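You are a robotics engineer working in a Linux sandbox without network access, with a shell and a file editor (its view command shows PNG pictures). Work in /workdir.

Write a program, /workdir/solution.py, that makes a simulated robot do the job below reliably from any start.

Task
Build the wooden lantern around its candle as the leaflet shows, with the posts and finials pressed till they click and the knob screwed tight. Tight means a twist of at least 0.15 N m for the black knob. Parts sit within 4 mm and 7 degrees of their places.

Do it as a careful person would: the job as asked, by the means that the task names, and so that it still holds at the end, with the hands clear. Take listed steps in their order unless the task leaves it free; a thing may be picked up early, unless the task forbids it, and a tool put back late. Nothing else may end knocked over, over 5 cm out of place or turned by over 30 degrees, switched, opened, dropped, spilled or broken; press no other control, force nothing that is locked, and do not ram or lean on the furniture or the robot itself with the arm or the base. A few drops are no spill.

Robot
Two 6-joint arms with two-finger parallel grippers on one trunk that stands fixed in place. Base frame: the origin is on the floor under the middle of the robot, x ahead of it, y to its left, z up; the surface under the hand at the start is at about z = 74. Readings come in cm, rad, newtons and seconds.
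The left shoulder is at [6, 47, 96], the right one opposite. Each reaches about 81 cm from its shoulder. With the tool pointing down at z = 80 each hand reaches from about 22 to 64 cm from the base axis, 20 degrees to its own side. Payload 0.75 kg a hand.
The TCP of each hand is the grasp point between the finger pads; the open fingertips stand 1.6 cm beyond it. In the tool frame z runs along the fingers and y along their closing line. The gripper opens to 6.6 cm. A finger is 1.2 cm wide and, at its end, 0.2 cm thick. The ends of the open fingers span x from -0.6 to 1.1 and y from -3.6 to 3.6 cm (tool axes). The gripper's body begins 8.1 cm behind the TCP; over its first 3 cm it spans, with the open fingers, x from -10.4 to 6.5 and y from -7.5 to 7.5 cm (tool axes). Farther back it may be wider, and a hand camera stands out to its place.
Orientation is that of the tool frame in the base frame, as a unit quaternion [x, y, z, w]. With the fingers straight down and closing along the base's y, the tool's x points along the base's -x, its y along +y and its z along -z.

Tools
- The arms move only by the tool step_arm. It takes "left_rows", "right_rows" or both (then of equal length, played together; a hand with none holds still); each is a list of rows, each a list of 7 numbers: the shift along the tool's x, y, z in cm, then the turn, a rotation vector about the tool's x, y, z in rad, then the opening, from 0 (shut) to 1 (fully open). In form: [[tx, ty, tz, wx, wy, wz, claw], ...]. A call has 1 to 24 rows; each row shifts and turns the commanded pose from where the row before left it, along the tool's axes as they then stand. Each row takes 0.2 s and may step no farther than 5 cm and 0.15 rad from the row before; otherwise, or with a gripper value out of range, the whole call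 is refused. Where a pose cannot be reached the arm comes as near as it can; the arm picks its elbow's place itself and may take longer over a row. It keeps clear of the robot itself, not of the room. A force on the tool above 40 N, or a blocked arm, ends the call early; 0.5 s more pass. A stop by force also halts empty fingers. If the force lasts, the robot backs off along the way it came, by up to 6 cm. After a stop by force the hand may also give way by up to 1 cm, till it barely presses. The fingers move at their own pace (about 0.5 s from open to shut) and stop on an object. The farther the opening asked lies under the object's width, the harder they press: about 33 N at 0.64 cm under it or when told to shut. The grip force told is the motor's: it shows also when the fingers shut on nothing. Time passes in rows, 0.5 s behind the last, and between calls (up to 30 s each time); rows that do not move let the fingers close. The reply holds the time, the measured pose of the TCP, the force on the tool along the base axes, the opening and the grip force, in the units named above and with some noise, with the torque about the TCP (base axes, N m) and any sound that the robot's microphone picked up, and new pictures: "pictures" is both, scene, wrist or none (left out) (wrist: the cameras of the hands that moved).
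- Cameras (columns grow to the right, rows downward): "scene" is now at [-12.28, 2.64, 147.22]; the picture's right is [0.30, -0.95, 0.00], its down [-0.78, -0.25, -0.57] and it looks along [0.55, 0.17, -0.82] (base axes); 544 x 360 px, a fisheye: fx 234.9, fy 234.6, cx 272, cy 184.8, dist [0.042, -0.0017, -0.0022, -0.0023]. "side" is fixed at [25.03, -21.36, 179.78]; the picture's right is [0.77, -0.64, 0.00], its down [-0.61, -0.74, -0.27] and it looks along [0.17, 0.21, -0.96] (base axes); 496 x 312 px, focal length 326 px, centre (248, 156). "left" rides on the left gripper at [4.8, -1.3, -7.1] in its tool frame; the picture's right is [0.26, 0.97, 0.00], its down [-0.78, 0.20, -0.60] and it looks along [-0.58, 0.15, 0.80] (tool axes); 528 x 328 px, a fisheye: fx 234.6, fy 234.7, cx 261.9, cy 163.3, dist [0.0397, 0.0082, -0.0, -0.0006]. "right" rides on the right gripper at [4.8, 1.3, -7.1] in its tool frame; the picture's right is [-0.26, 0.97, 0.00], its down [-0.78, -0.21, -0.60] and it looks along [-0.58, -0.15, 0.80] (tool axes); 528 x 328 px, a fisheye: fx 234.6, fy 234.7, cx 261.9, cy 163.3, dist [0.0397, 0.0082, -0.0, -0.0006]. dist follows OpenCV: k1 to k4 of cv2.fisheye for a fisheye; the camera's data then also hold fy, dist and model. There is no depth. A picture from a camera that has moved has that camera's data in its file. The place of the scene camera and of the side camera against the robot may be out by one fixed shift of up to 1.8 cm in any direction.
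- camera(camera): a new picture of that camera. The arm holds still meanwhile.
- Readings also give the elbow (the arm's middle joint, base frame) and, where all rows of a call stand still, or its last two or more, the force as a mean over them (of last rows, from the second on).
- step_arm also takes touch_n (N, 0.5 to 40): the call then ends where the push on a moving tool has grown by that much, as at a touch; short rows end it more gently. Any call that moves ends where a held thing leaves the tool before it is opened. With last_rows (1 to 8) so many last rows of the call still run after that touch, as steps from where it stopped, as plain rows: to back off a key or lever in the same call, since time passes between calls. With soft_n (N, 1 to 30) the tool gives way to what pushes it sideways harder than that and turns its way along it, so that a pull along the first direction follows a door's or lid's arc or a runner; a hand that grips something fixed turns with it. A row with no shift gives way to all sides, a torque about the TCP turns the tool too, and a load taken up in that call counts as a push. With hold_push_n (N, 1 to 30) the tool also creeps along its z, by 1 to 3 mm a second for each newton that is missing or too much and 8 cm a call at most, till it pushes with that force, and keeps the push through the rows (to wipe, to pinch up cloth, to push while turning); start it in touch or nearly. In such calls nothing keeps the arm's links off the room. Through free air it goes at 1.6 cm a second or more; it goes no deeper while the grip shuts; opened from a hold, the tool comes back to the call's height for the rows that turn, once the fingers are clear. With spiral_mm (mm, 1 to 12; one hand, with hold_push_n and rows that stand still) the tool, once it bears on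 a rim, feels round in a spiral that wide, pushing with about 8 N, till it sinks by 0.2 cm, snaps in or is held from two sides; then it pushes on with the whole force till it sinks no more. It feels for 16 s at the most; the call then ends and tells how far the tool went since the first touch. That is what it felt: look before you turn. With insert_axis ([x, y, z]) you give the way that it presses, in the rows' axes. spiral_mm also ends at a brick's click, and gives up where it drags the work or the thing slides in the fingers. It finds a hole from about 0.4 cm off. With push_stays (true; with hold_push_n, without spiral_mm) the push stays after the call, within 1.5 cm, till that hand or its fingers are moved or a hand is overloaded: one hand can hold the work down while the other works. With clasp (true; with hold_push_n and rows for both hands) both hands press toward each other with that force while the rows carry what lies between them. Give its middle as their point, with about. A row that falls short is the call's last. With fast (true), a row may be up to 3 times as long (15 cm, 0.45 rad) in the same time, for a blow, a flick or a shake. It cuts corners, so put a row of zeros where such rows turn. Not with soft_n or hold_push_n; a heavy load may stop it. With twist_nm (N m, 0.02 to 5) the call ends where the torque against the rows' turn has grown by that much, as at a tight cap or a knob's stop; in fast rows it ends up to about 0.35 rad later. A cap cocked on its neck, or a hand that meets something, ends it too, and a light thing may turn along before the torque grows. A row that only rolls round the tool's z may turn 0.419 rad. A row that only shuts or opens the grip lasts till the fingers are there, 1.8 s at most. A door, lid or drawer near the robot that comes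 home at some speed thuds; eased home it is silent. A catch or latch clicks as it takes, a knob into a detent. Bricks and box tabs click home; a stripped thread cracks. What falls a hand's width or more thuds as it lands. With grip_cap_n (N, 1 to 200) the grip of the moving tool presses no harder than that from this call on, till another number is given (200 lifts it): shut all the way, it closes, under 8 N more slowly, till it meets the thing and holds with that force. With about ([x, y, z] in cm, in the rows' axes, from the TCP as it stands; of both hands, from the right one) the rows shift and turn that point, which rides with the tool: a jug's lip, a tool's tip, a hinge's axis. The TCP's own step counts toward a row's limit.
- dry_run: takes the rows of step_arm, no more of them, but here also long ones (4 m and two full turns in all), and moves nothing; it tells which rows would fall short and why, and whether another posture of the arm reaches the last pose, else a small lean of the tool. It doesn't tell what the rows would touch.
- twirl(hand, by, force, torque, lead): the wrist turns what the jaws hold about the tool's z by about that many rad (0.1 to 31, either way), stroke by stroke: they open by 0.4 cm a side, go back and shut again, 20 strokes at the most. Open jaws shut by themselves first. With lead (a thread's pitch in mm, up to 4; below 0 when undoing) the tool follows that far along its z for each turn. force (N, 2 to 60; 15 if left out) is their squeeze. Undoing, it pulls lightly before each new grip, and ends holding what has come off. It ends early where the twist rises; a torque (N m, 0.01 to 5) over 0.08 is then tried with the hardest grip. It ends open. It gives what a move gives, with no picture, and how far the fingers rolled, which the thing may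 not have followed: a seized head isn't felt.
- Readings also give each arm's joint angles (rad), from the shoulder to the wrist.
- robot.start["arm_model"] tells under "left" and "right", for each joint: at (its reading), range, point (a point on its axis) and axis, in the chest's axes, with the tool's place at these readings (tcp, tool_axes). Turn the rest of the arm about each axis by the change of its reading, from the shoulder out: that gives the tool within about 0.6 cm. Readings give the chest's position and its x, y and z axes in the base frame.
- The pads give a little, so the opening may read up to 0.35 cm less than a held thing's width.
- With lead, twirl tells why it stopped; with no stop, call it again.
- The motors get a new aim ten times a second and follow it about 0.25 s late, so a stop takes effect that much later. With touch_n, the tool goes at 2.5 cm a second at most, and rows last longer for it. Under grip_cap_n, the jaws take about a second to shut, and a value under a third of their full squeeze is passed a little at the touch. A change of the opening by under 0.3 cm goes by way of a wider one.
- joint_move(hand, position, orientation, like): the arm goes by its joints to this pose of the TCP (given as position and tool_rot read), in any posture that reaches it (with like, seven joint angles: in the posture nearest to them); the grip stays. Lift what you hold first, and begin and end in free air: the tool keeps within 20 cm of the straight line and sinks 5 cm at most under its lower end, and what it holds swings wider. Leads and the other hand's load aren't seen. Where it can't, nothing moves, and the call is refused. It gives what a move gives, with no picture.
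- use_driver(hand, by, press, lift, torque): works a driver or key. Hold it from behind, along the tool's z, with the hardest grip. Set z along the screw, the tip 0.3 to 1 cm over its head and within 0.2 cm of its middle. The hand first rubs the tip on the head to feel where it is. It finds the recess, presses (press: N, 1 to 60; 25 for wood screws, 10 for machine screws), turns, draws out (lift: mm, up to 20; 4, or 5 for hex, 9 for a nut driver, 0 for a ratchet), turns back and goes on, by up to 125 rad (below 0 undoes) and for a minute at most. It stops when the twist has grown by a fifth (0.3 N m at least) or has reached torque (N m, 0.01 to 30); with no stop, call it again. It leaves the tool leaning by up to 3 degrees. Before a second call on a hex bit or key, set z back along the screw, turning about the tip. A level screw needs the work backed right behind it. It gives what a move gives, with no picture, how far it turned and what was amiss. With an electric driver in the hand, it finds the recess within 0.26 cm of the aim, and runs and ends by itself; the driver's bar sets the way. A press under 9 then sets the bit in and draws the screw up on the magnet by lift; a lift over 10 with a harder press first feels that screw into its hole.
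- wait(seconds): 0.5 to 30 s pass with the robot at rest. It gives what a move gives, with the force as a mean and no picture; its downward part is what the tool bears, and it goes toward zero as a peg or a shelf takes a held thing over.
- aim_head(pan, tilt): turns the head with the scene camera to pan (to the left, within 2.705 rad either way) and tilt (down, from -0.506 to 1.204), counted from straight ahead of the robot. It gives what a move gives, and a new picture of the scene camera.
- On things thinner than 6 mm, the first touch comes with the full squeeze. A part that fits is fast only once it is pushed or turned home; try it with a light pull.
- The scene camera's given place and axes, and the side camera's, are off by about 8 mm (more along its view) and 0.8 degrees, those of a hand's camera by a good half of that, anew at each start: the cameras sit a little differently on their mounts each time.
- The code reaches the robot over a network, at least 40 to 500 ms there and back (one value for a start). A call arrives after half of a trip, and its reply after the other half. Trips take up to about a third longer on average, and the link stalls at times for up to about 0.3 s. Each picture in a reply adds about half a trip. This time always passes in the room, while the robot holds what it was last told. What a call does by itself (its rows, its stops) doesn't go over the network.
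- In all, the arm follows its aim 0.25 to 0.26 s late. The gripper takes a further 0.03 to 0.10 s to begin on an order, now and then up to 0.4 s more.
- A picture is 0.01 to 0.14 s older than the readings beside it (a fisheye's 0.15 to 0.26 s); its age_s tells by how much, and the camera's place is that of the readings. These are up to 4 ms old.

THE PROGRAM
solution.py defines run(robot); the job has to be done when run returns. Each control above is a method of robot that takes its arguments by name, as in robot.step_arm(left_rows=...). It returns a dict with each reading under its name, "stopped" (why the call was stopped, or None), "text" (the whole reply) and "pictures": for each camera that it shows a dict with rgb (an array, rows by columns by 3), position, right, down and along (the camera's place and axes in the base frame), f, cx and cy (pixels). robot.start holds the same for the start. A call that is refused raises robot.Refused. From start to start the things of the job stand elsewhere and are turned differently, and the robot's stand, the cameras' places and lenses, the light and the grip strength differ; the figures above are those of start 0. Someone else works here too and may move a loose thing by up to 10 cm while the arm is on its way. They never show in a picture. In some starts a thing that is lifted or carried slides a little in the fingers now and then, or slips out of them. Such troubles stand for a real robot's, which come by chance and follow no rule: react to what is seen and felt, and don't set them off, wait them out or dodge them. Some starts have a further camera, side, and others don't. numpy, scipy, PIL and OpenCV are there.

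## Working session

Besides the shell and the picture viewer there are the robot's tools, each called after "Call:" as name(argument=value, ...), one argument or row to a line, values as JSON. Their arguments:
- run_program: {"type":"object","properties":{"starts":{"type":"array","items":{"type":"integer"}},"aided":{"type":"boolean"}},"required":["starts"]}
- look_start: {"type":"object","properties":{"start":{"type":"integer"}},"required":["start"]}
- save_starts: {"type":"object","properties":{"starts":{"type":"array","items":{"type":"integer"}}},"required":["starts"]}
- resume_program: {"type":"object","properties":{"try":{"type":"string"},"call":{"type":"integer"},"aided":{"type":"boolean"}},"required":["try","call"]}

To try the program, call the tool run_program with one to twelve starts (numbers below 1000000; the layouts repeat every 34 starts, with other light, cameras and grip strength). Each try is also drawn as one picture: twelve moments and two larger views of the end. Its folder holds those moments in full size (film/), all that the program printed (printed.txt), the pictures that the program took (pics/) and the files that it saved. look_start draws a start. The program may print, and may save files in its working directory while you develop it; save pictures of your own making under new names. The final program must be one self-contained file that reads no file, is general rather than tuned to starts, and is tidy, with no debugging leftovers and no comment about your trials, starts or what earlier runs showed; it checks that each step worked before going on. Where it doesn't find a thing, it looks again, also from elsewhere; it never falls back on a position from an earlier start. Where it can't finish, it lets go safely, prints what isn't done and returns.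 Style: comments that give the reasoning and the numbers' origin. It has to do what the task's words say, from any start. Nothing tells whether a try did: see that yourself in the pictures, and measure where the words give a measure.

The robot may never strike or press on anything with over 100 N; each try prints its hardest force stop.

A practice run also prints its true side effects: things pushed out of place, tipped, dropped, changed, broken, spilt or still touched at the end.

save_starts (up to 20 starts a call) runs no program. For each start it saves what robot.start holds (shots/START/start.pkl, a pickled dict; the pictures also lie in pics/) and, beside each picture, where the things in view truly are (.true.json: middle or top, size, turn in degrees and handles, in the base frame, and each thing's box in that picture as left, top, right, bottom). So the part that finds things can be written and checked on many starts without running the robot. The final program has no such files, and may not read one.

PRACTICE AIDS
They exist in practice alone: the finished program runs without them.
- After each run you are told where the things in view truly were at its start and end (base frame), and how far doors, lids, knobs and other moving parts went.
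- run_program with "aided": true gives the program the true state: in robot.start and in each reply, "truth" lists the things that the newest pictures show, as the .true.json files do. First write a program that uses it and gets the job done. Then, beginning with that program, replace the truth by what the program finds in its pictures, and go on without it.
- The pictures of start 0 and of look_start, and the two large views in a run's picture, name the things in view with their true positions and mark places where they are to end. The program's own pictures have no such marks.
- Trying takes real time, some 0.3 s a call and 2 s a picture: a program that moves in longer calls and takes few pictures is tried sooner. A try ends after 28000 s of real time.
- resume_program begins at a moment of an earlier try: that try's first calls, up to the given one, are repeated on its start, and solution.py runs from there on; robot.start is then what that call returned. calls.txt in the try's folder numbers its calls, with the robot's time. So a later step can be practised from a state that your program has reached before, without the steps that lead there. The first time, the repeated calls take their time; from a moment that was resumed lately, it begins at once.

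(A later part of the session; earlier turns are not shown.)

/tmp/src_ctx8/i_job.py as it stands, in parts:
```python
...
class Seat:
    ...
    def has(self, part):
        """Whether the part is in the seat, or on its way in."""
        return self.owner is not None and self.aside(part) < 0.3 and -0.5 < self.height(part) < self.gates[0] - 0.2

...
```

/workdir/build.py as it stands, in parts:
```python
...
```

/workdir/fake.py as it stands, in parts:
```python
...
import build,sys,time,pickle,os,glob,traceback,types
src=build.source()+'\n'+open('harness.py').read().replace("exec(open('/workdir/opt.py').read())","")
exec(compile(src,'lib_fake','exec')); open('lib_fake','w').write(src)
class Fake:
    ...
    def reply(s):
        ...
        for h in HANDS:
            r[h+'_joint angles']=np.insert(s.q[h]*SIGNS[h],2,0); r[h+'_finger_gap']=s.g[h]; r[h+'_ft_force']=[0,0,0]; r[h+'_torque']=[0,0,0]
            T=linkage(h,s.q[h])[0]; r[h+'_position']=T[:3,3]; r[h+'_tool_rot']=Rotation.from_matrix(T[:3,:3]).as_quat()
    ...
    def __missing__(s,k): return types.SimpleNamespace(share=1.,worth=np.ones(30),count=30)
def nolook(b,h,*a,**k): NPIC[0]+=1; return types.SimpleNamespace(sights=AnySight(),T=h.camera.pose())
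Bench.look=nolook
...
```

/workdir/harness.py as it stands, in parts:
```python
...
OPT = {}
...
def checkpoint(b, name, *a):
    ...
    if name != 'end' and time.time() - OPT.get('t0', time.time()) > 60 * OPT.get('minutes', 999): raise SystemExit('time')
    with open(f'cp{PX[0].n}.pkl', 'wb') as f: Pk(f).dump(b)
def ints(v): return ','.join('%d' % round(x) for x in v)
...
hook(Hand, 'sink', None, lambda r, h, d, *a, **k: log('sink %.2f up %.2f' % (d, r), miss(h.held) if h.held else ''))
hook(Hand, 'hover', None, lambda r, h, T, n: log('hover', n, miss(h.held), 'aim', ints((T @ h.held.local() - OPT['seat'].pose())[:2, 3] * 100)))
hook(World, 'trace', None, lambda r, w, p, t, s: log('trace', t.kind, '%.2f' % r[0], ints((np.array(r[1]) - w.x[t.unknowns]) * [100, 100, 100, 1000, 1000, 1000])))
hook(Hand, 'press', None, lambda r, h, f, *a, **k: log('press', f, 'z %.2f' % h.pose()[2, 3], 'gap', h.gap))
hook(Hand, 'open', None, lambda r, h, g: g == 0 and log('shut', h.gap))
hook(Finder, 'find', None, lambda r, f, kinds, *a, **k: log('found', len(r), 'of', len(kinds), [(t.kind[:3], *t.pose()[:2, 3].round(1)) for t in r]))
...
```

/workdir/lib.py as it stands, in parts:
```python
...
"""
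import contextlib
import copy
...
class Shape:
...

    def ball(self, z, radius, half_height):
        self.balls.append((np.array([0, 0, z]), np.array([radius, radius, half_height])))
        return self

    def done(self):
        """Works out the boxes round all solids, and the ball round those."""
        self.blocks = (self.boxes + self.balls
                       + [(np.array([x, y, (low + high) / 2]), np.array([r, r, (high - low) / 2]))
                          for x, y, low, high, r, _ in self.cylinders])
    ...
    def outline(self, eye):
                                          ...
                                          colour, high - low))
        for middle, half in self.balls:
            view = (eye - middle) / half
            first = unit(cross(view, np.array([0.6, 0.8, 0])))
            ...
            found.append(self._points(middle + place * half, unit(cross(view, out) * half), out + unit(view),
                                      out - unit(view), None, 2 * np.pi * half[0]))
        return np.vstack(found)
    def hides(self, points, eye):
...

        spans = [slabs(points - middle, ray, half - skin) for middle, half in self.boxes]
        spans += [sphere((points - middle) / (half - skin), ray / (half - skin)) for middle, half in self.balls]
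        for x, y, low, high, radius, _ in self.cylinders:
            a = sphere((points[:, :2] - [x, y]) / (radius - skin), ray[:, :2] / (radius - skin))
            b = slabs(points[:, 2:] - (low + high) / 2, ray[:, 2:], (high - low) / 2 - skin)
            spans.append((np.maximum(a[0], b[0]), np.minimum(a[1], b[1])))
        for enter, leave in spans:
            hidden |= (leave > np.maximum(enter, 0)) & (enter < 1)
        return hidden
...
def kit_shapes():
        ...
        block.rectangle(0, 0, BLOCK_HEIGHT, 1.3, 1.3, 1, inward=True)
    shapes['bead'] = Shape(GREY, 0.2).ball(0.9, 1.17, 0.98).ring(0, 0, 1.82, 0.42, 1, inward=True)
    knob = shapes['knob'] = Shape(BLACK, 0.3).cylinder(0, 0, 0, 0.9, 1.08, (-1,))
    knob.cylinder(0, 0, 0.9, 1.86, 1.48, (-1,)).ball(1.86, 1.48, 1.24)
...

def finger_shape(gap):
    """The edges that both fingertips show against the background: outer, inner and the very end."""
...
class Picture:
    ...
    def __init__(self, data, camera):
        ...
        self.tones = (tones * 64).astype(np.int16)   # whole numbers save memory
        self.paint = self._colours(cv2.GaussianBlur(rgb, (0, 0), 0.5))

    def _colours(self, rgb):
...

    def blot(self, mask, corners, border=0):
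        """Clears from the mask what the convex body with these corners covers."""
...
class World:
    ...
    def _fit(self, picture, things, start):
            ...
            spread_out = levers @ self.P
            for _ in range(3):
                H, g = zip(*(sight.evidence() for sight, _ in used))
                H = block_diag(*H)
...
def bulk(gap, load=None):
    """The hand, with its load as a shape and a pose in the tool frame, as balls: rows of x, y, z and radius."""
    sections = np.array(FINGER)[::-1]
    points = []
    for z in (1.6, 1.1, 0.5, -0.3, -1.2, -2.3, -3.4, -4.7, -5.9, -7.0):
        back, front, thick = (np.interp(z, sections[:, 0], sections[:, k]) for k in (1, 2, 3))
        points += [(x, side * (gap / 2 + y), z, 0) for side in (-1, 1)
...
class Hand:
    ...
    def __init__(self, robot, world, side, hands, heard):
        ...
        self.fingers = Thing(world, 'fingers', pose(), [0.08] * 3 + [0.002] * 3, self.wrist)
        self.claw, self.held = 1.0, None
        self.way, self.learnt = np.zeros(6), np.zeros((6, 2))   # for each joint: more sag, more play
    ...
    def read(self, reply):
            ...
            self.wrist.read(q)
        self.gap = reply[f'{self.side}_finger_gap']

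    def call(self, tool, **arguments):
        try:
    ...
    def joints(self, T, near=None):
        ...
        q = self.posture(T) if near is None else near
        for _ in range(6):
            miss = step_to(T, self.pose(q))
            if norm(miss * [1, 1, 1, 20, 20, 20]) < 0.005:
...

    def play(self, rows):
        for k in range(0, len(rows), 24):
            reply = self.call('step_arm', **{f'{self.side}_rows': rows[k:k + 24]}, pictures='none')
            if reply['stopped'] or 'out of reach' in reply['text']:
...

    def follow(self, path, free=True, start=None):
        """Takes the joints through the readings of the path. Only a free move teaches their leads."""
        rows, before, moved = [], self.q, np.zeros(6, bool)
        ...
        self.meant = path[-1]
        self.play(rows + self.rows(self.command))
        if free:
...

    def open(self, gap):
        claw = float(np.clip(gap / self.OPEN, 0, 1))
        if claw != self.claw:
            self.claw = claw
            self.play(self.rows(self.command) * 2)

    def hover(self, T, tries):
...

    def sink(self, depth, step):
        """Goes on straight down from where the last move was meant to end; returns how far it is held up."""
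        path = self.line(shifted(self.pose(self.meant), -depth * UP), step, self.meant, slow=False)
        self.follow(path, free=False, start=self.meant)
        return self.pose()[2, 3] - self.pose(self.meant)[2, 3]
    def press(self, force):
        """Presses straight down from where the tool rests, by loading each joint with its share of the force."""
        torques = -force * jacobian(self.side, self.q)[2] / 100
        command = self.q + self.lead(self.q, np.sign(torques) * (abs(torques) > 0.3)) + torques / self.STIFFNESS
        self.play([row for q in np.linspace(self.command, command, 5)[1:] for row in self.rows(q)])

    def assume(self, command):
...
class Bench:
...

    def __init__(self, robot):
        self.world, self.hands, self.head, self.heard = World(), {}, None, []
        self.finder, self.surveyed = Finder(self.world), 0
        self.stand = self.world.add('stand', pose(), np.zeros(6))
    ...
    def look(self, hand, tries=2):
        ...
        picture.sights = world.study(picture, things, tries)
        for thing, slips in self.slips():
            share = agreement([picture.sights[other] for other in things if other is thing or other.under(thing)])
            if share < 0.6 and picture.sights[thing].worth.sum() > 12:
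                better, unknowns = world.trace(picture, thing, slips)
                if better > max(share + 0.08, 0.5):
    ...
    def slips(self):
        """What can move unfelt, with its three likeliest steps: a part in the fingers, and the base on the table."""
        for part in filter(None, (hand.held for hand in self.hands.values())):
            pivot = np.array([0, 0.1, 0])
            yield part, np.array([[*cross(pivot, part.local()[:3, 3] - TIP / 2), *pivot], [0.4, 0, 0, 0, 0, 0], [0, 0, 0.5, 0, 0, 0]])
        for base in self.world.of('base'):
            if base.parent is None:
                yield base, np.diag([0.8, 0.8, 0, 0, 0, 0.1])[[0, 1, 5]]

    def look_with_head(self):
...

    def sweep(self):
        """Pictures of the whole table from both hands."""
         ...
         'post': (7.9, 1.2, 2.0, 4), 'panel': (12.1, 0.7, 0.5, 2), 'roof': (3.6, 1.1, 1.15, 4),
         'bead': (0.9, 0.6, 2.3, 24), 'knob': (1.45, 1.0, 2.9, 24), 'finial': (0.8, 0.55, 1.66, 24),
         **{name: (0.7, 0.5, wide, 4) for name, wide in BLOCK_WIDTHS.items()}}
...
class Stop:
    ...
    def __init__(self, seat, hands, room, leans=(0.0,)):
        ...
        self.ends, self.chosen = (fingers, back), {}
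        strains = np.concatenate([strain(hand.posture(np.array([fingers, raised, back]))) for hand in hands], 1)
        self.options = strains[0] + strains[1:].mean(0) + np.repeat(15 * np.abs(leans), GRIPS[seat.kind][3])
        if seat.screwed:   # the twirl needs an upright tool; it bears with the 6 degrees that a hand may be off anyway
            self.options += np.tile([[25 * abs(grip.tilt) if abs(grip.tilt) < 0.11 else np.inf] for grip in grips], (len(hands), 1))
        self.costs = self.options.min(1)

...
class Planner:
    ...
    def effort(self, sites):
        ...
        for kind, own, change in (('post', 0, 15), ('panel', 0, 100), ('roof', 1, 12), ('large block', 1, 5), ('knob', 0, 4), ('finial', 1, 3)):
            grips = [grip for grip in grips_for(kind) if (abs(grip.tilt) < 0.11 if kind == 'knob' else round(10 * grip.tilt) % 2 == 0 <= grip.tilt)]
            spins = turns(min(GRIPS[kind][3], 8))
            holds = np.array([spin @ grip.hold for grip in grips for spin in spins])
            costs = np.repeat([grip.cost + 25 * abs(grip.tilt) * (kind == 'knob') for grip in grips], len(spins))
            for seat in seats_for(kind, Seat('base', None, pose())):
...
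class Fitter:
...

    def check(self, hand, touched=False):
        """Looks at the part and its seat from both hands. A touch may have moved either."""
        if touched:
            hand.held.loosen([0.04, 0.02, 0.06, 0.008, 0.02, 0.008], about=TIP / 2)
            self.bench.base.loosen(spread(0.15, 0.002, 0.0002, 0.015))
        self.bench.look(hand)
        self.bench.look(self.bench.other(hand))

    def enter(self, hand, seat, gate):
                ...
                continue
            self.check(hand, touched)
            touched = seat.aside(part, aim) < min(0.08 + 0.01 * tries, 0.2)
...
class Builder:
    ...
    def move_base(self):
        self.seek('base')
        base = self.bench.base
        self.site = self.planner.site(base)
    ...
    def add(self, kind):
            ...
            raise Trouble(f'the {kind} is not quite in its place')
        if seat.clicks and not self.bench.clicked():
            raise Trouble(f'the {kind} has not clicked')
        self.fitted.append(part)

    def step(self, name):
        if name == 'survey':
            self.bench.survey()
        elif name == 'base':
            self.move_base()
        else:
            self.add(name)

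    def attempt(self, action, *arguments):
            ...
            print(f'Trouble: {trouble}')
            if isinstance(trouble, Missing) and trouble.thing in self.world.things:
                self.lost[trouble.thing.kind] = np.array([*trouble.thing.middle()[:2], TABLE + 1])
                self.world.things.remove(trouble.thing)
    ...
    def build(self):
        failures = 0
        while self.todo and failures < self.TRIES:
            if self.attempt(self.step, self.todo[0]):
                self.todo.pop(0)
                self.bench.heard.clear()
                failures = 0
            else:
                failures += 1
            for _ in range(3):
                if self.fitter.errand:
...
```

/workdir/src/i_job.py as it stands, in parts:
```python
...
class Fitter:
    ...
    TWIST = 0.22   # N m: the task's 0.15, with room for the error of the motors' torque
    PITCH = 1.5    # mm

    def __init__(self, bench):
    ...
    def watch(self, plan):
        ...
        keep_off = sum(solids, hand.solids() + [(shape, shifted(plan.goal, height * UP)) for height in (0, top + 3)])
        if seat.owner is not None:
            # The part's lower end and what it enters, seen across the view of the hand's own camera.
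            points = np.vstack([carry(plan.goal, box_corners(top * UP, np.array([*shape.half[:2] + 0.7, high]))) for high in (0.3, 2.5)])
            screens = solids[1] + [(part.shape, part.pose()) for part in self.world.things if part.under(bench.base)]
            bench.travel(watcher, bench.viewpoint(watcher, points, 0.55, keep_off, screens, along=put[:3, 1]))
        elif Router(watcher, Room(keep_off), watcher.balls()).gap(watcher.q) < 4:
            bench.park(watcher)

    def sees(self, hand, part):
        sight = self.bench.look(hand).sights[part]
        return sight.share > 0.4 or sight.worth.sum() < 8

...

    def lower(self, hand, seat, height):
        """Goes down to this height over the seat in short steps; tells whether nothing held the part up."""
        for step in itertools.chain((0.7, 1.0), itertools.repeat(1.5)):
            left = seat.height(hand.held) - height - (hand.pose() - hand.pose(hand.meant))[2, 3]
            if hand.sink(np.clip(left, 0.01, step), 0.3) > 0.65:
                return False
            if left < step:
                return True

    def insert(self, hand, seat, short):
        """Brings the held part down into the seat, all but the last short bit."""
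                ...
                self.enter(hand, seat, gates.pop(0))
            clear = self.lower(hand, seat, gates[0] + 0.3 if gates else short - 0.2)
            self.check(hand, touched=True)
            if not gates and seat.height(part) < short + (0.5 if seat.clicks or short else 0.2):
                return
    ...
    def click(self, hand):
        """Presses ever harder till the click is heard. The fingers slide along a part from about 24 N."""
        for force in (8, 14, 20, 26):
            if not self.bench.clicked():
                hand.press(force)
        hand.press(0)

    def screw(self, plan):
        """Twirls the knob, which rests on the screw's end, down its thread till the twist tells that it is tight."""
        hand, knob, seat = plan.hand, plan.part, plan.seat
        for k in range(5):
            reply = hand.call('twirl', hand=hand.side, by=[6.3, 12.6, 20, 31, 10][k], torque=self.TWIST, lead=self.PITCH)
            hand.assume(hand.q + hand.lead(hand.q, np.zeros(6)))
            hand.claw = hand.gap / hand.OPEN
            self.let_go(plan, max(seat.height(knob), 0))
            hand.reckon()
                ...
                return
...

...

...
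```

View /workdir/v/a.png

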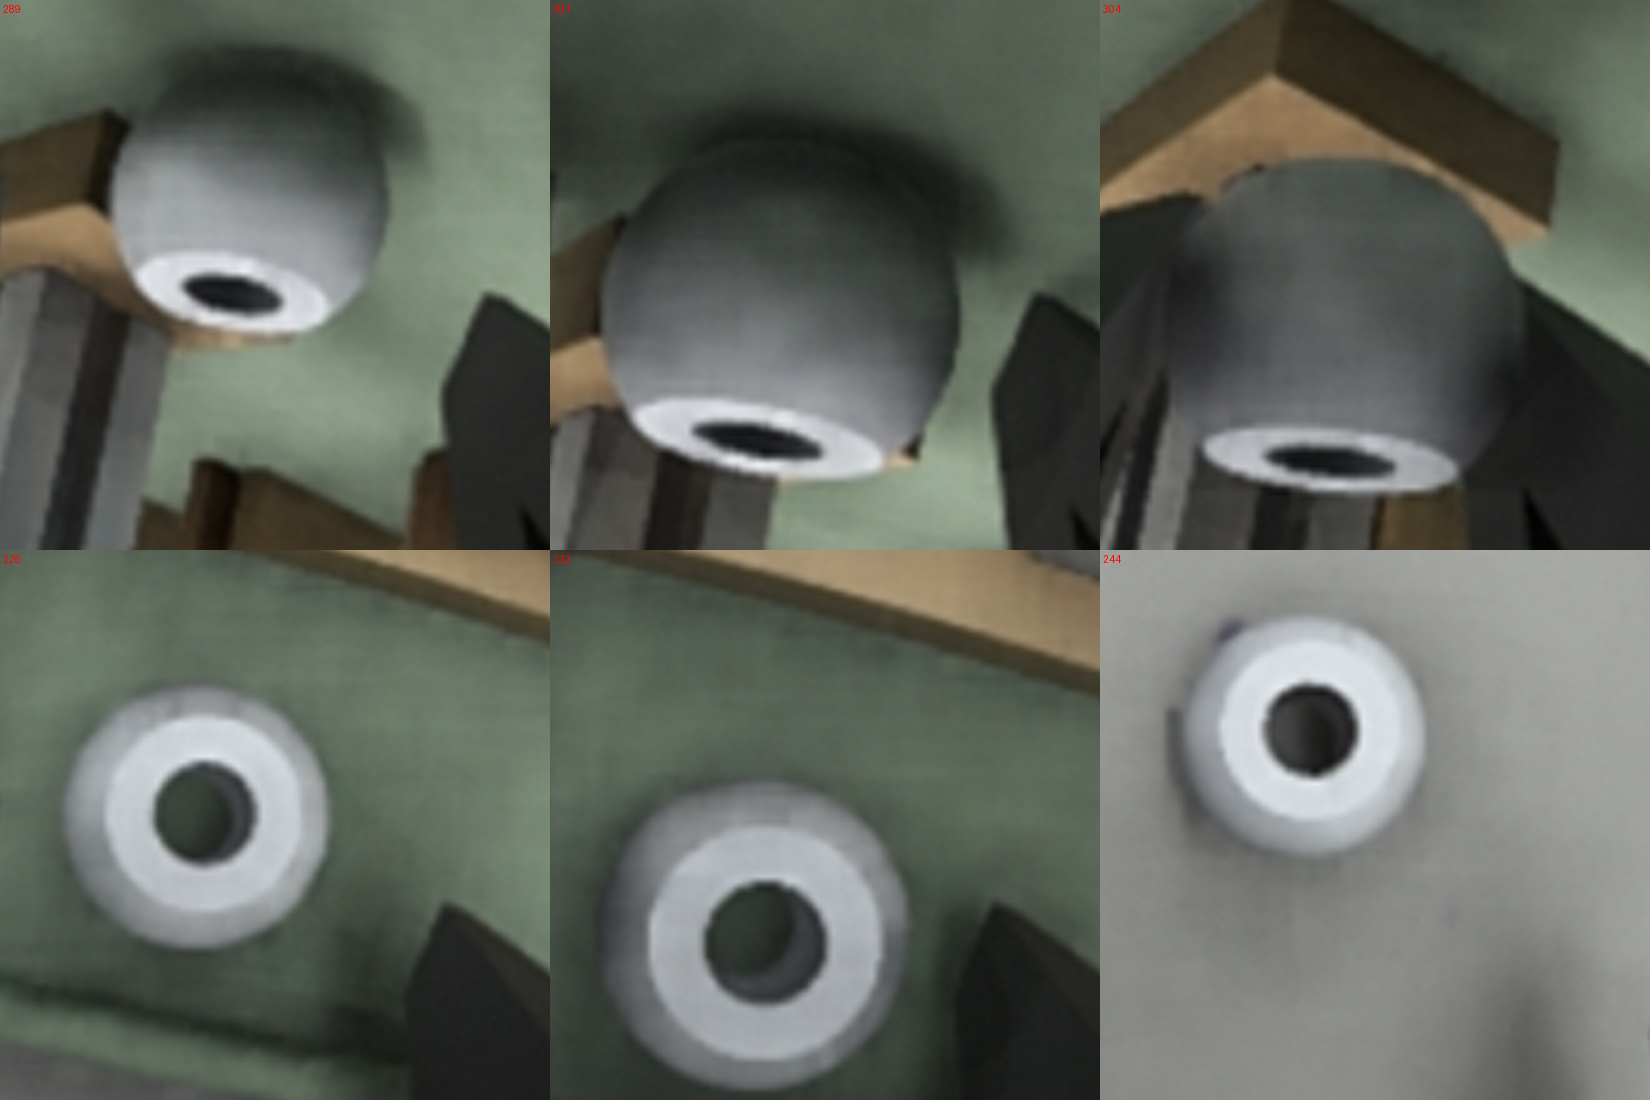

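```bash
cd /workdir; cp -r src /tmp/src_ctx9; cat > /tmp/e1.py <<'E'
from sub import sub
# --- truncated ball
sub('b','''    def ball(self, z, radius, half_height):
        self.balls.append((np.array([0, 0, z]), np.array([radius, radius, half_height])))
        return self
''','''    def ball(self, z, radius, half_height, cut=np.inf):
        """A ball that may be squashed, or cut flat this far above and below its middle."""
        self.balls.append((np.array([0, 0, z]), np.array([radius, radius, half_height]), cut))
        return self
''')
sub('b','''(self.boxes + self.balls
''','''(self.boxes + [(middle, np.minimum(half, [np.inf, np.inf, cut])) for middle, half, cut in self.balls]
''')
sub('b','''        for middle, half in self.balls:
            view''','''        for middle, half, cut in self.balls:
            view''')
sub('b','''out - unit(view), None, 2 * np.pi * half[0]))''','''out - unit(view), None, 2 * np.pi * half[0])[abs(place * half)[:, 2] < cut])''')
sub('b','''        spans = [slabs(points - middle, ray, half - skin) for middle, half in self.boxes]
        spans += [sphere((points - middle) / (half - skin), ray / (half - skin)) for middle, half in self.balls]
        for x, y, low, high, radius, _ in self.cylinders:
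            a = sphere((points[:, :2] - [x, y]) / (radius - skin), ray[:, :2] / (radius - skin))
            b = slabs(points[:, 2:] - (low + high) / 2, ray[:, 2:], (high - low) / 2 - skin)
            spans.append((np.maximum(a[0], b[0]), np.minimum(a[1], b[1])))
''','''        spans = [slabs(points - middle, ray, half - skin) for middle, half in self.boxes]
        # A cylinder is a ball without end that is cut flat.
        rods = [((x, y, (low + high) / 2), np.array([r, r, np.inf]), (high - low) / 2) for x, y, low, high, r, _ in self.cylinders]
        for middle, half, cut in self.balls + rods:
            a = sphere((points - middle) / (half - skin), ray / (half - skin))
            b = slabs(points[:, 2:] - middle[2], ray[:, 2:], cut - skin)
            spans.append((np.maximum(a[0], b[0]), np.minimum(a[1], b[1])))
''')
sub('b','''    shapes['bead'] = Shape(GREY, 0.2).ball(0.9, 1.17, 0.98).ring(0, 0, 1.82, 0.42, 1, inward=True)
''','''    bead = shapes['bead'] = Shape(GREY, 0.2).ball(0.9, 1.2, 1.2, cut=0.9)
    bead.ring(0, 0, 0, 0.8, -1).ring(0, 0, 1.8, 0.8, 1).ring(0, 0, 1.8, 0.42, 1, inward=True)
''')
sub('b','''def finger_shape(gap):''','''def finger_section(z):
    """A finger's ends in x and its thickness at this z."""
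    sections = np.array(FINGER)[::-1]
    return [np.interp(z, sections[:, 0], sections[:, k]) for k in (1, 2, 3)]


def finger_bodies(gap):
    """Both fingers as stacks of boxes, for what they hide."""
    shape = Shape(BLACK, 1.0)
    for side, (low, high) in itertools.product((-1, 1), itertools.pairwise((-8.1, -4.7, -2.8, -1.2, 0.3, 1.6))):
        back, front, thick = finger_section((low + high) / 2)
        shape.solid((back + front) / 2, side * (gap + thick) / 2, low, high, front - back, thick)
    return shape.done()


def finger_shape(gap):''')
sub('e','''    sections = np.array(FINGER)[::-1]
''','')
sub('e','''(np.interp(z, sections[:, 0], sections[:, k]) for k in (1, 2, 3))''','finger_section(z)')
sub('h',"'bead': (0.9, 0.6, 2.3, 24)","'bead': (0.9, 0.6, 2.4, 24)")

# --- hand
sub('f','''        self.gap = reply[f'{self.side}_finger_gap']
''','''        self.gap = reply[f'{self.side}_finger_gap']
        self.twist = -self.told(reply)[:3, 2] @ reply[f'{self.side}_torque']   # against a forward roll
''')
sub('f','''    def play(self, rows):
        for k in range(0, len(rows), 24):
            reply = self.call('step_arm', **{f'{self.side}_rows': rows[k:k + 24]}, pictures='none')''','''    def play(self, rows, **options):
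        for k in range(0, len(rows), 24):
            reply = self.call('step_arm', **{f'{self.side}_rows': rows[k:k + 24]}, pictures='none', **options)''')
sub('f','''    def follow(self, path, free=True, start=None):
        """Takes the joints through the readings of the path. Only a free move teaches their leads."""''','''    def follow(self, path, free=True, start=None, rest=1):
        """Takes the joints through the readings of the path, and rests for some rows. Only a free move teaches their leads."""''')
sub('f','''self.play(rows + self.rows(self.command))''','''self.play(rows + [row for _ in range(rest) for row in self.rows(self.command)])''')
sub('f','''    def open(self, gap):
        claw = float(np.clip(gap / self.OPEN, 0, 1))
        if claw != self.claw:
            self.claw = claw
            self.play(self.rows(self.command) * 2)
''','''    def open(self, gap, squeeze=200):
        """Sets the fingers' gap, and the most that they may squeeze with in N; 200 is no limit."""
        claw = float(np.clip(gap / self.OPEN, 0, 1))
        if (claw, squeeze) != (self.claw, self.squeeze):
            self.claw, self.squeeze = claw, squeeze
            self.play(self.rows(self.command) + self.rows(self.command), grip_cap_n=squeeze)

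    def roll(self, angle, free=True):
        """Takes the last joint alone to this reading."""
        self.follow([np.append(self.meant[:5], angle)], free, self.meant)
''')
sub('f','self.claw, self.held = 1.0, None','self.claw, self.squeeze, self.held = 1.0, 200, None')
sub('f','''    def sink(self, depth, step):''','''    def sink(self, depth, step, rest=1):''')
sub('f','''self.follow(path, free=False, start=self.meant)''','''self.follow(path, False, self.meant, rest)''')
sub('f','''        """Presses straight down from where the tool rests, by loading each joint with its share of the force."""
        torques = -force * jacobian(self.side, self.q)[2] / 100
        command = self.q + self.lead(self.q, np.sign(torques) * (abs(torques) > 0.3)) + torques / self.STIFFNESS
        self.play([row for q in np.linspace(self.command, command, 5)[1:] for row in self.rows(q)])
''','''        """Presses down that much harder for a moment, by loading each joint with its share of the force."""
        before, more = self.command, -force * jacobian(self.side, self.q)[2] / 100 / self.STIFFNESS
        self.play([row for share in (0.3, 0.7, 1, 1, 1, 1, 1, 0.7, 0.3, 0, 0, 0) for row in self.rows(before + share * more)])
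''')

# --- plan: the first stroke should be a long one
sub('h','''        strains = np.concatenate([strain(hand.posture(np.array([fingers, raised, back]))) for hand in hands], 1)
''','''        postures = np.concatenate([hand.posture(np.array([fingers, raised, back])) for hand in hands], 1)
        strains = strain(postures)
''')
sub('h','''        if seat.screwed:   # the twirl needs an upright tool; it bears with the 6 degrees that a hand may be off anyway
            self.options += np.tile([[25 * abs(grip.tilt) if abs(grip.tilt) < 0.11 else np.inf] for grip in grips], (len(hands), 1))
''','''        if seat.screwed:   # strokes need a tool that is upright or nearly, and the first should be a long one
            self.options += np.tile([[40 * grip.tilt if 0 <= grip.tilt < 0.11 else np.inf] for grip in grips], (len(hands), 1))
            self.options += ramp(postures[0, ..., 5], -2.4, 2.6)
''')
sub('h',"(abs(grip.tilt) < 0.11 if kind == 'knob' else","(0 <= grip.tilt < 0.11 if kind == 'knob' else")
sub('h',"grip.cost + 25 * abs(grip.tilt) * (kind == 'knob')","grip.cost + 40 * grip.tilt * (kind == 'knob')")
sub('h','''        """Whether the part is in the seat, or on its way in."""
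        return self.owner is not None and self.aside(part) < 0.3 and -0.5 < self.height(part) < self.gates[0] - 0.2''','''        """Whether the part is in the seat, or on its way in. A knob that only rests on its screw may have caught."""
        top = self.gates[0] + (0.15 if self.screwed else -0.2)
        return self.owner is not None and self.aside(part) < 0.3 and -0.5 < self.height(part) < top''')

# --- job
sub('i','''    PITCH = 1.5    # mm
''','''    PITCH = 0.15   # of the screw
''')
sub('i','''        if seat.owner is not None:
            # The part's lower end and what it enters, seen across the view of the hand's own camera.
            points = np.vstack([carry(plan.goal, box_corners(top * UP, np.array([*shape.half[:2] + 0.7, high]))) for high in (0.3, 2.5)])
            screens = solids[1] + [(part.shape, part.pose()) for part in self.world.things if part.under(bench.base)]
            bench.travel(watcher, bench.viewpoint(watcher, points, 0.55, keep_off, screens, along=put[:3, 1]))
        elif Router(watcher, Room(keep_off), watcher.balls()).gap(watcher.q) < 4:
            bench.park(watcher)
''','''        if seat.owner is not None:
            # The part's lower end and all round it, seen across the view of the hand's own camera.
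            points = carry(plan.goal, [*box_corners((top + 0.7) * UP, np.array([*shape.half[:2] - 0.2, 0.6])),
                                       *box_corners(top * UP, np.array([*shape.half[:2] + 0.7, 2.5]))])
            screens = solids[1][::2] + [(finger_bodies(GRIPS[seat.kind][2]), shifted(put, top * UP))]
            screens += [(part.shape, part.pose()) for part in self.world.things if part.under(bench.base)]
            with contextlib.suppress(Trouble):   # the hand's own camera can do without it
                return bench.travel(watcher, bench.viewpoint(watcher, points, 0.55, keep_off, screens, along=put[:3, 1]))
        if Router(watcher, Room(keep_off), watcher.balls()).gap(watcher.q) < 4:
            bench.park(watcher)
''')
sub('i','''    def lower(self, hand, seat, height):
        """Goes down to this height over the seat in short steps; tells whether nothing held the part up."""
        for step in itertools.chain((0.7, 1.0), itertools.repeat(1.5)):
            left = seat.height(hand.held) - height - (hand.pose() - hand.pose(hand.meant))[2, 3]
            if hand.sink(np.clip(left, 0.01, step), 0.3) > 0.65:
                return False
''','''    def lower(self, hand, seat, height):
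        """Goes down to this height over the seat in short steps; tells whether nothing held the part up.

        A sound between two calls is lost, so the arm comes fully to rest where a click is due.
        """
        for step in itertools.chain((0.7, 1.0), itertools.repeat(1.5)):
            left = seat.height(hand.held) - height - (hand.pose() - hand.pose(hand.meant))[2, 3]
            if hand.sink(np.clip(left, 0.01, step), 0.3, 5 if seat.clicks else 1) > 0.65:
                return False
''')
sub('i','''            clear = self.lower(hand, seat, gates[0] + 0.3 if gates else short - 0.2)
            self.check(hand, touched=True)
''','''            clear = self.lower(hand, seat, gates[0] + 0.3 if gates else -0.45 if seat.clicks else short - 0.2)
            if seat.clicks and seat.height(part) < 0.4 and self.click(hand):
                return
            self.check(hand, touched=True)
''')
sub('i','''        """Presses ever harder till the click is heard. The fingers slide along a part from about 24 N."""
        for force in (8, 14, 20, 26):
            if not self.bench.clicked():
                hand.press(force)
        hand.press(0)
''','''        """Presses ever harder till the click is heard. The fingers slide along a part from about 24 N."""
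        for force in (4, 9, 15):
            if not self.bench.clicked():
                hand.press(force)
        return self.bench.clicked()
''')
sub('i','''        if seat.clicks and not bench.clicked():
            self.click(hand)
''','')
s=open('src/i_job.py').read(); a=s.index('    def screw(self'); b=s.index('    def let_go(self')
s=s[:a]+'''    def screw(self, plan):
        """Turns the knob, which rests on the screw's end, down its thread and tight.

        A stroke moves the last joint alone, and the grip is light: so the lantern is not dragged
        about, and the fingers slip once the knob is down. A tilted tool takes short strokes.
        """
        hand, knob, seat = plan.hand, plan.part, plan.seat
        first, last = hand.q[5] + np.array([-0.9, 0.9]) if plan.grip.tilt else (-2.6, 2.6)
        axes = hand.pose(np.append(hand.joints(plan.goal @ plan.hold, hand.q)[:5], first))[:3, :3]
        hold = pose(GRIPS['knob'][0] * UP - axes @ ((TIP[2] - GRIPS['knob'][1]) * UP), axes)
        for stroke in range(int(80 / (last - first))):
            feed = self.PITCH * (last - hand.q[5]) / (2 * np.pi)
            hand.open(0, squeeze=12)
            if not hand.grips(knob):
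                raise Trouble('the knob is not between the fingers')
            hand.sink(feed + 0.15, 0.3)
            hand.roll(last, free=False)
            self.release(plan, max(seat.height(knob) - feed / 2, 0))
            hand.roll(first)
            self.centre(plan, hold, stroke)
            if seat.height(knob) < 0.12:
                if self.tighten(plan):
                    return
                hand.roll(first)
                self.centre(plan, hold, stroke + 1)
        raise Trouble('the knob does not get tight')

    def centre(self, plan, hold, stroke):
        """Brings the open fingers round the knob on its screw, to well within a millimetre."""
        hand, knob, seat = plan.hand, plan.part, plan.seat
        for tries in range(4):
            hand.hover(shifted(hold, seat.over(knob, seat.height(knob))[:3, 3]), stroke + tries)
            self.check(hand)
            if norm((shifted(hold, knob.pose()[:3, 3]) - hand.pose())[:3, 3] * [1, 1, 0.4]) < 0.08:
                return

    def tighten(self, plan):
        """Turns the knob on in small steps with the full grip; tells whether the twist is reached.

        The twist is counted from what the joint's own friction reads. A push keeps the lantern from turning along.
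        """
        hand, twists = plan.hand, []
        for _ in range(4):
            hand.roll(hand.meant[5] + 0.03)
            twists.append(hand.twist)
        friction = np.mean(twists)
        hand.open(0)
        hand.sink(0.6, 0.3)
        for step in range(16):
            hand.roll(hand.meant[5] + 0.06, free=False)
            twists.append(hand.twist - friction)
            if min(twists[-2:]) > self.TWIST:
                break
            if step % 4 == 3:
                self.bench.base.loosen(spread(0.15, 0.002, 0.0002, 0.08))
                self.bench.look(self.bench.other(hand))
        self.release(plan, 0)
        return min(twists[-2:]) > self.TWIST

    def release(self, plan, height):
        """Opens the fingers; from now on the part belongs to the seat's owner or to the table."""
        hand, part, seat, bench = plan.hand, plan.part, plan.seat, self.bench
        hand.open(plan.openings[1])
        hand.held = None
        if seat.owner is None:
            T = part.pose()
            part.put(upright([*T[:2, 3], seat.pose()[2, 3]], yaw_of(T)), bench.finder.doubt(part.kind, 0.2))
        else:
            part.put(inverse(seat.owner.pose()) @ seat.over(part, height), spread(0.04, 0.1, 0.006, 0.02), seat.owner)
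            bench.base.loosen(spread(0.15, 0.002, 0.0002, 0.05 if seat.screwed else 0.015))

    def withdraw(self, plan):
        plan.hand.move(plan.hand.pose() @ pose(-back_off(plan.part.kind) * UP), step=1.0, tries=1)
        plan.hand.open(Hand.OPEN)

    def let_go(self, plan, height=0.0):
        self.release(plan, height)
        self.withdraw(plan)

'''+s[s.index('    def confirm(self'):]
open('src/i_job.py','w').write(s)
sub('i','''            return self.screw(plan)
''','''            self.screw(plan)
''')
sub('i','''        part, seat = self.pairs(kind, self.bench.base, next(iter(self.world.of('roof')), None))[0]
''','''        part, seat = self.pairs(kind, self.bench.base, next((part for part in self.fitted if part.kind == 'roof'), None))[0]
''')
E
python /tmp/e1.py; python -V; sed -n 63,97p runs/021_start38/log.txt | cut -c1-200 | head -16
```

```text
Python 3.13.15
[122 310s] ===== post cpu 63 min 9
[122 310s] plan post right cost 5.5 tilt 1.1 open 3.4 lean 0.00 [48.17  9.37 74.53] -> [ 43.17 -14.38  74.89] q [ 1.09  0.9   1.39  0.69 -1.63] [ 0.69  1.75 -1.34  1.07  2.44]
[126 326s] look r 0.73 post 0.83/72 off [  0.06  -0.16 -11.11] LOW pane 0.00/17 LOW pane 0.00/18
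[129 331s] look r 0.81 post 0.66/72 off [-0.03  0.01 -7.94]
[131 335s] look r 0.79 post 0.82/71 off [ 0.17 -0.03  0.05]
[133 338s] look r 0.78 post 0.81/72 off [0.17 0.01 0.05]
[135 340s] look r 0.80 post 0.84/71 off [-0.01  0.04  0.01]
[136 342s] shut 1.9
[138 344s] look r 0.86 post 1.00/29  in 5,-9,7
[138 344s]  X  new Trouble('the right hand has no clear way') < step add transfer put travel way
[140 350s] look r 0.88 post 0.96/28  in 7,-13,10
[143 354s] look r 0.89 post 0.96/27  in 9,-18,12
[144 354s] trace post 0.64 -51,0,16,-1,-13,1
[144 354s] look l 0.86 post 0.62/58  in -47,11,-27
[145 363s] hover 0  aim 504,2375
[146 363s] look r 0.79 post 0.63/27  in -47,10,-27
```

```bash
cd /workdir; cat > /tmp/e2.py <<'E'
from sub import sub
sub('e','''        for _ in range(3):
            stops = stops[:2]''','''        for _ in range(6):
            stops = stops[:2]''')
sub('g','''        for thing, slips in self.slips():
            share = agreement([picture.sights[other] for other in things if other is thing or other.under(thing)])
            if share < 0.6 and picture.sights[thing].worth.sum() > 12:
''','''        for thing, slips, least in self.slips():
            share, worth = picture.shows(thing)
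            if share < least and worth > 12:
''')
sub('g','''        """What can move unfelt, with its three likeliest steps: a part in the fingers, and the base on the table."""''',
'''        """What can move unfelt: a part in the fingers, and the base on the table.

        Each comes with its three likeliest steps, and the share of its edges below which these are tried.
        """''')
sub('g','''[0.4, 0, 0, 0, 0, 0], [0, 0, 0.5, 0, 0, 0]])
''','''[0.4, 0, 0, 0, 0, 0], [0, 0, 0.5, 0, 0, 0]]), 0.6
''')
sub('g','''            if base.parent is None:
                yield base, np.diag([0.8, 0.8, 0, 0, 0, 0.1])[[0, 1, 5]]
''','''            if base.parent is None:
                yield from ((base, size * self.SLIDES, least) for size, least in ((1, 0.6), (2.5, 0.3)))
''')
sub('g','''
    def __init__(self, robot):
        self.world, self.hands''','''    SLIDES = np.diag([0.8, 0.8, 0, 0, 0, 0.1])[[0, 1, 5]]   # about as far as a hand's camera follows edges

    def __init__(self, robot):
        self.world, self.hands''')
sub('g','''    def sweep(self):''','''    def find_lantern(self):
        """Follows the base, with all that stands on it, to where it has been pushed."""
        for hand in self.hands.values():
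            self.park(hand)
        picture, base = self.look_with_head(), self.base
        share, unknowns = self.world.trace(picture, base, 6 * self.SLIDES)
        if share < 0.4:
            raise Trouble('the base is not to be found')
        base.put(nudged(base.nominal, np.array(unknowns)), spread(0.5, 0.02, 0.002, 0.05))
        self.world.study(picture, self.visible())

    def sweep(self):''')
sub('c','''    def blot(self''','''    def shows(self, thing):
        """The share of its edges that were found, and how many were sought, of a thing and all that it carries."""
        sights = [sight for other, sight in self.sights.items() if other is thing or other.under(thing)]
        return agreement(sights), sum(sight.worth.sum() for sight in sights)

    def blot(self''')
sub('c','''        self.paint = self._colours(cv2.GaussianBlur(rgb, (0, 0), 0.5))
''','''        self.paint, self.sights = self._colours(cv2.GaussianBlur(rgb, (0, 0), 0.5)), {}
''')
sub('i','''    def check(self, hand, touched=False):
        """Looks at the part and its seat from both hands. A touch may have moved either."""
        if touched:
            hand.held.loosen([0.04, 0.02, 0.06, 0.008, 0.02, 0.008], about=TIP / 2)
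            self.bench.base.loosen(spread(0.15, 0.002, 0.0002, 0.015))
        self.bench.look(hand)
        self.bench.look(self.bench.other(hand))
''','''    def check(self, hand, seat, touched=False):
        """Looks at the part and its seat from both hands. A touch may have moved either."""
        bench = self.bench
        if touched:
            hand.held.loosen([0.04, 0.02, 0.06, 0.008, 0.02, 0.008], about=TIP / 2)
            bench.base.loosen(spread(0.15, 0.002, 0.0002, 0.015))
        shares, worths = np.transpose([bench.look(either).shows(bench.base) for either in (hand, bench.other(hand))])
        if seat.owner.kind != 'rack' and worths.max() > 30 and shares[worths > 30].max() < 0.3:
            raise Missing(bench.base)
''')
sub('i','self.check(hand, touched)','self.check(hand, seat, touched)',2)
sub('i','self.check(hand, touched=True)','self.check(hand, seat, touched=True)')
sub('i','self.check(hand)','self.check(hand, seat)',3)
sub('i','''        self.seek('base')
        base = self.bench.base''','''        base = self.bench.base''')
sub('i','''        for _ in range(4):
            plan = self.planner.plan(part, seat)
''','''        again, sounds = seat.has(part), len(self.bench.heard)
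        for _ in range(4):
            plan = self.planner.plan(part, seat)
''')
sub('i','''        if seat.clicks and not self.bench.clicked():
            raise''','''        # A part that is down and stays silent when it is pressed a second time has clicked unheard.
        if seat.clicks and not self.bench.clicked() and not (again and sounds == len(self.bench.heard)):
            raise''')
sub('i','''    def step(self, name):
        if name == 'survey':
            self.bench.survey()
''','''    def step(self, name):
        if name == 'survey':
            self.bench.survey()
        elif name == 'look for the base':
            self.bench.find_lantern()
            if not self.fitted and self.todo[1] != 'base':
                self.todo.insert(1, 'base')
''')
sub('i','''            if isinstance(trouble, Missing) and trouble.thing in self.world.things:
''','''            if isinstance(trouble, Missing) and trouble.thing.kind == 'base':
                self.todo[:0] = ['look for the base'] * (self.todo[0] != 'look for the base')
            elif isinstance(trouble, Missing) and trouble.thing in self.world.things:
''')
sub('i','''        failures = 0
        while self.todo and failures < self.TRIES:
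            if self.attempt(self.step, self.todo[0]):
                self.todo.pop(0)
                self.bench.heard.clear()
                failures = 0
            else:
                failures += 1
''','''        failures = collections.Counter()   # by the number of steps left
        while self.todo and failures[len(self.todo)] < self.TRIES:
            name, left = self.todo[0], len(self.todo)
            if self.attempt(self.step, name):
                self.todo.pop(0)
                if name in ORDER:
                    self.bench.heard.clear()
            else:
                failures[left] += 1
''')
sub('a','import contextlib','import collections\nimport contextlib')
sub('harness.py',"hook(Hand, 'open', None, lambda r, h, g: g == 0 and log('shut', h.gap))","""hook(Hand, 'open', None, lambda r, h, g, squeeze=200: g == 0 and log('shut', h.gap, squeeze))
hook(Hand, 'roll', None, lambda r, h, a, free=True: log('roll %.2f twist %.2f lag %.0f' % (a, h.twist, 1000 * (h.command[5] - h.q[5])), 'base yaw %.3f' % yaw_of(B[0].bench.base.pose())))
hook(Fitter, 'centre', None, lambda r, f, p, hold, n: log('centred', n, 'height %.2f' % p.seat.height(p.part), 'off', (shifted(hold, p.part.pose()[:3, 3]) - p.hand.pose())[:3, 3]))""")
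sub('harness.py',"""    with open(f'cp{PX[0].n}.pkl'""","""    if OPT.get('head') and len(b.todo) in OPT['head'] and b.todo[0] != 'survey': b.bench.look_with_head(); log('head')
    with open(f'cp{PX[0].n}.pkl'""")
sub('harness.py',"miss(h.held), 'aim', ints((T @ h.held.local() - OPT['seat'].pose())[:2, 3] * 100)))","miss(h.held), 'aim', ints((T @ h.held.local() - OPT['seat'].pose())[:2, 3] * 100)) if h.held else 0)")
sub('fake.py',"return types.SimpleNamespace(sights=AnySight(),T=h.camera.pose())","return types.SimpleNamespace(sights=AnySight(),T=h.camera.pose(),shows=lambda t:(1.,50.))")
sub('fake.py',"r[h+'_torque']=[0,0,0]","r[h+'_torque']=[0,0,.3*(s.g[h]<3)]")
E
python /tmp/e2.py; echo "" > opt.py; python build.py harness.py; export OMP_NUM_THREADS=1 OPENBLAS_NUM_THREADS=1; (python fake.py 4 & python fake.py 6; wait); grep -A45 "=== knob" /tmp/fake6.txt | cut -c1-160 | head -40; cat rp.py; cat pall.sh pl.py
```

```text
6 FAILED ['knob'] AssertionError([-0.0, -0.0, -0.0, -0.0, -0.0, 0.5555383009097951, 0.0]) site [36. -4.] t 930 cpu 78 pics 214 moves 20 hard: med:r:6.9 kno:l:10.6 kno:r:6.0 pos:l:2.9 pan:l:5.9 sma:r:2.6
4 FAILED ['knob'] AssertionError([-0.0, -0.0, -0.0, -0.00017453292519943296, -0.0, 0.5597270911145815, 0.0]) site [40. -6.] t 936 cpu 78 pics 214 moves 20 hard: lar:r:7.7 sma:r:7.3 kno:r:10.6 pos:r:6.2 pos:l:4.2 pan:l:8.1 pan:l:4.2 pan:l:4.1 bea:l:2.7 kno:r:2.8
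# replay of a recorded run through the present code: replay('42', from_cp, to_call) -> builder, {call: picture}
import build,sys,time,pickle,os,glob,traceback,types
from see import rd,pics
from PIL import Image
src=build.source()+'\n'+open('/workdir/harness.py').read().replace("exec(open('/workdir/opt.py').read())","")
exec(compile(src,'/workdir/lib_rp','exec')); open('/workdir/lib_rp','w').write(src)
class Done(BaseException): pass
class Replay:
    class Refused(Exception): pass
    def __init__(s,d,n,to):
        s.L,s.n0,s.P=pics(d); s.n=n; s.to=to; s.start=s.get(n)
    def get(s,n):
        r=dict(s.L[n-s.n0][2]); r['pictures']={c:{**p,'rgb':np.array(Image.open(s.P[n][c]).convert('RGB'))} for c,p in r['pictures'].items()}; return r
    def __getattr__(s,name):
        def call(**k):
            s.n+=1
            if s.n>s.to or s.n-s.n0>=len(s.L): raise Done('end')
            if s.L[s.n-s.n0][0]!=name: raise Done(f'diverged at {s.n}: {name} / {s.L[s.n-s.n0][0]}')
            return s.get(s.n)
        return call
def load(a,n,to=10**9):
    global DOTS
    d=rd(a); os.makedirs('/tmp/rp',exist_ok=True); os.chdir('/tmp/rp'); LOGF[:]=[open('log.txt','w')]; DOTS=open('dots.pkl','wb'); B[:]=[]
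    PX[:]=[Proxy(Replay(d,n,to),n)]; B.append(Un(open(f'{d}/cp{n}.pkl','rb')).load()); return B[0]
SEEN={}
def keep(p,bench,hand,*a,**k): p.poses={t:t.pose() for t in bench.world.things}; p.hand=hand.pose(); p.rgb=PX[0].r.get(PX[0].n)['pictures'][hand.side]['rgb']; SEEN[PX[0].n]=p
hook(Bench,'look',None,keep)
def replay(a,n,to=10**9):
    b=load(a,n,to); SEEN.clear()
    try: b.build()
    except (Done,Trouble) as e: print('stopped',PX[0].n,repr(e))
    os.chdir('/workdir'); return b,dict(SEEN)
cd /workdir; export OMP_NUM_THREADS=1 OPENBLAS_NUM_THREADS=1; echo ${@:-$(seq 0 33)} | tr ' ' '\n' | xargs -P2 -n3 python ${PROG:-pl.py} 2>&1 | sort -n
# planning-only dry run on recorded layouts
import build,sys,time,pickle,traceback,types,io,contextlib as cl
exec(compile(build.source(),'/workdir/lib_pl','exec')); open('/workdir/lib_pl','w').write(build.source())
np.set_printoptions(precision=2,suppress=True,linewidth=200,legacy='1.25')
START=pickle.load(open('/workdir/shots/0/start.pkl','rb')); MOVES=[]; HIDDEN=[]; BB=[]
def tele(f,plan,*a):
    p=plan.part; seat=plan.seat; aside=seat.owner is None; MOVES.append((p.kind,plan.hand.side,COST[-1],aside,plan.grip.tilt,plan.goal[:2,3]))
    p.put(plan.goal if aside else inverse(seat.owner.pose())@plan.goal,np.zeros(6),seat.owner); f.bench.heard.append('snap')
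Fitter.transfer=tele; Fitter.slide=tele; Bench.park=lambda *a:None
COST=[]; _c=Planner.cheapest
def _cc(*a): r=_c(*a); COST.append(r[0]); return r
Planner.cheapest=_cc
def reveal(b,kinds,*a):
    for h in HIDDEN[:]:
        if h[0] in kinds and b.world.of('roof')[0].parent: b.world.add(h[0],h[1],np.zeros(6)); HIDDEN.remove(h)
Bench.search=reveal; Builder.TRIES=1
def setup(n):
    b=Builder(types.SimpleNamespace(start=START)); things,b.bench.finder.front=pickle.load(open(f'/workdir/layouts/{n}.pkl','rb')); made=[]; MOVES.clear(); HIDDEN.clear(); BB[:]=[b]
    roof=[T for k,T,_ in things if k=='roof'][0]
    for kind,T,par in things:
        if kind in LOOSE and kind!='roof' and abs(carry(inverse(roof),T[:3,3])[:2]).max()<5: HIDDEN.append((kind,T)); made.append(None)
        else: made.append(b.world.add(kind,T,np.zeros(6),None if par is None else made[par]))
    b.todo.pop(0); return b
def plan(n):
    b=setup(n); t0=time.process_time(); o=io.StringIO()
    with cl.redirect_stdout(o): b.build()
    print(n,'ok' if not b.todo else 'FAIL '+o.getvalue().split('\n')[0][9:],b.site is not None and b.site[:2,3].round(),'cpu %.0f'%(time.process_time()-t0),' '.join('%s%s:%s%.0f'%('*'*a,k[:3],h[0],c) for k,h,c,a,t,g in MOVES if c>3.5 or a and k!='base'),flush=True); return b
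if __name__=='__main__':
    for n in sys.argv[1:]: plan(int(n))Traceback (most recent call last):
  File "/workdir/fake.py", line 39, in fake
    try: b.build(); res='ok' if not b.todo else 'NOT DONE '+b.todo[0]
         ~~~~~~~^^
  File "lib_fake", line 2347, in build
  File "lib_fake", line 2445, in _att
  File "lib_fake", line 2332, in attempt
  File "lib_fake", line 2442, in act
  File "lib_fake", line 2402, in new
  File "lib_fake", line 2327, in step
  File "lib_fake", line 2307, in add
  File "lib_fake", line 2197, in transfer
  File "lib_fake", line 2178, in put
  File "lib_fake", line 2091, in screw
  File "lib_fake", line 2402, in new
  File "lib_fake", line 1330, in roll
  File "lib_fake", line 1301, in follow
  File "lib_fake", line 1287, in play
  File "lib_fake", line 1211, in call
  File "lib_fake", line 2380, in call
  File "/workdir/fake.py", line 23, in step_arm
    assert norm(row[:3])<=5 and norm(row[3:6])<=.15,row
           ^^^^^^^^^^^^^^^^^^^^^^^^^^^^^^^^^^^^^^^^
AssertionError: [-0.0, -0.0, -0.0, -0.0, -0.0, 0.5555383009097951, 0.0]
Traceback (most recent call last):
  File "/workdir/fake.py", line 39, in fake
    try: b.build(); res='ok' if not b.todo else 'NOT DONE '+b.todo[0]
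         ~~~~~~~^^
  File "lib_fake", line 2347, in build
  File "lib_fake", line 2445, in _att
  File "lib_fake", line 2332, in attempt
  File "lib_fake", line 2442, in act
  File "lib_fake", line 2402, in new
  File "lib_fake", line 2327, in step
  File "lib_fake", line 2307, in add
  File "lib_fake", line 2197, in transfer
  File "lib_fake", line 2178, in put
  File "lib_fake", line 2091, in screw
  File "lib_fake", line 2402, in new
  File "lib_fake", line 1330, in roll
  File "lib_fake", line 1301, in follow
  File "lib_fake", line 1287, in play
  File "lib_fake", line 1211, in call
  File "lib_fake", line 2380, in call
  File "/workdir/fake.py", line 23, in step_arm
    assert norm(row[:3])<=5 and norm(row[3:6])<=.15,row
           ^^^^^^^^^^^^^^^^^^^^^^^^^^^^^^^^^^^^^^^^
AssertionError: [-0.0, -0.0, -0.0, -0.00017453292519943296, -0.0, 0.5597270911145815, 0.0]
```

```bash
cd /workdir; python - <<'E'
from sub import sub
sub('f','self.follow([np.append(self.meant[:5], angle)], free, self.meant)','self.follow(np.linspace(self.meant, [*self.meant[:5], angle], 3)[1:], free, self.meant)')
sub('pl.py',"'cpu %.0f'%(time.process_time()-t0),","'T'*int(10*MOVES[-5][4]),")
E
python build.py harness.py; export OMP_NUM_THREADS=1 OPENBLAS_NUM_THREADS=1; (python fake.py 6 | cut -c1-200; grep -A45 "=== knob" /tmp/fake6.txt | cut -c1-130 | grep -v "look" | head -24 ) & cat > u33.py <<'E'
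from rp import *
# bead model on recorded pictures
for s,cp,to in (('52',283,330),('67',221,262),('64',None,None)):
    if cp is None: continue
    b,S=replay(s,cp,to)
    print(s,[l.split('] ',1)[1].strip()[:70] for l in open('/tmp/rp/log.txt') if 'look' in l or 'trace' in l][:12])
E
python u33.py; wait
```

```text
The lantern is built.
6 ok site [36. -4.] t 1221 cpu 108 pics 262 moves 24 hard: med:r:6.9 kno:l:10.6 kno:r:6.0 pos:l:2.9 pan:l:5.9 sma:r:2.6 fin:r:4.2Traceback (most recent call last):
  File "/workdir/u33.py", line 5, in <module>
    b,S=replay(s,cp,to)
        ~~~~~~^^^^^^^^^
  File "/workdir/rp.py", line 30, in replay
    try: b.build()
         ~~~~~~~^^
  File "/workdir/lib_rp", line 2347, in build
    if self.attempt(self.step, name):
       ~~~~~~~~~~~~^^^^^^^^^^^^^^^^^
  File "/workdir/lib_rp", line 2445, in _att
    return _A(b, act, *a)
  File "/workdir/lib_rp", line 2332, in attempt
    action(*arguments)
    ~~~~~~^^^^^^^^^^^^
  File "/workdir/lib_rp", line 2442, in act
    try: action(*a)
         ~~~~~~^^^^
  File "/workdir/lib_rp", line 2402, in new
    r = old(*a, **k)
  File "/workdir/lib_rp", line 2327, in step
    self.add(name)
    ~~~~~~~~^^^^^^
  File "/workdir/lib_rp", line 2307, in add
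    self.fitter.transfer(plan)
    ~~~~~~~~~~~~~~~~~~~~^^^^^^
  File "/workdir/lib_rp", line 2194, in transfer
    self.begin(plan)
    ~~~~~~~~~~^^^^^^
  File "/workdir/lib_rp", line 2191, in begin
    self.take(plan)
    ~~~~~~~~~^^^^^^
  File "/workdir/lib_rp", line 1984, in take
    self.approach(plan)
    ~~~~~~~~~~~~~^^^^^^
  File "/workdir/lib_rp", line 1962, in approach
    hand.open(hand.OPEN)
    ~~~~~~~~~^^^^^^^^^^^
  File "/workdir/lib_rp", line 2402, in new
    r = old(*a, **k)
  File "/workdir/lib_rp", line 1324, in open
    if (claw, squeeze) != (self.claw, self.squeeze):
                                      ^^^^^^^^^^^^
AttributeError: 'Hand' object has no attribute 'squeeze'
```

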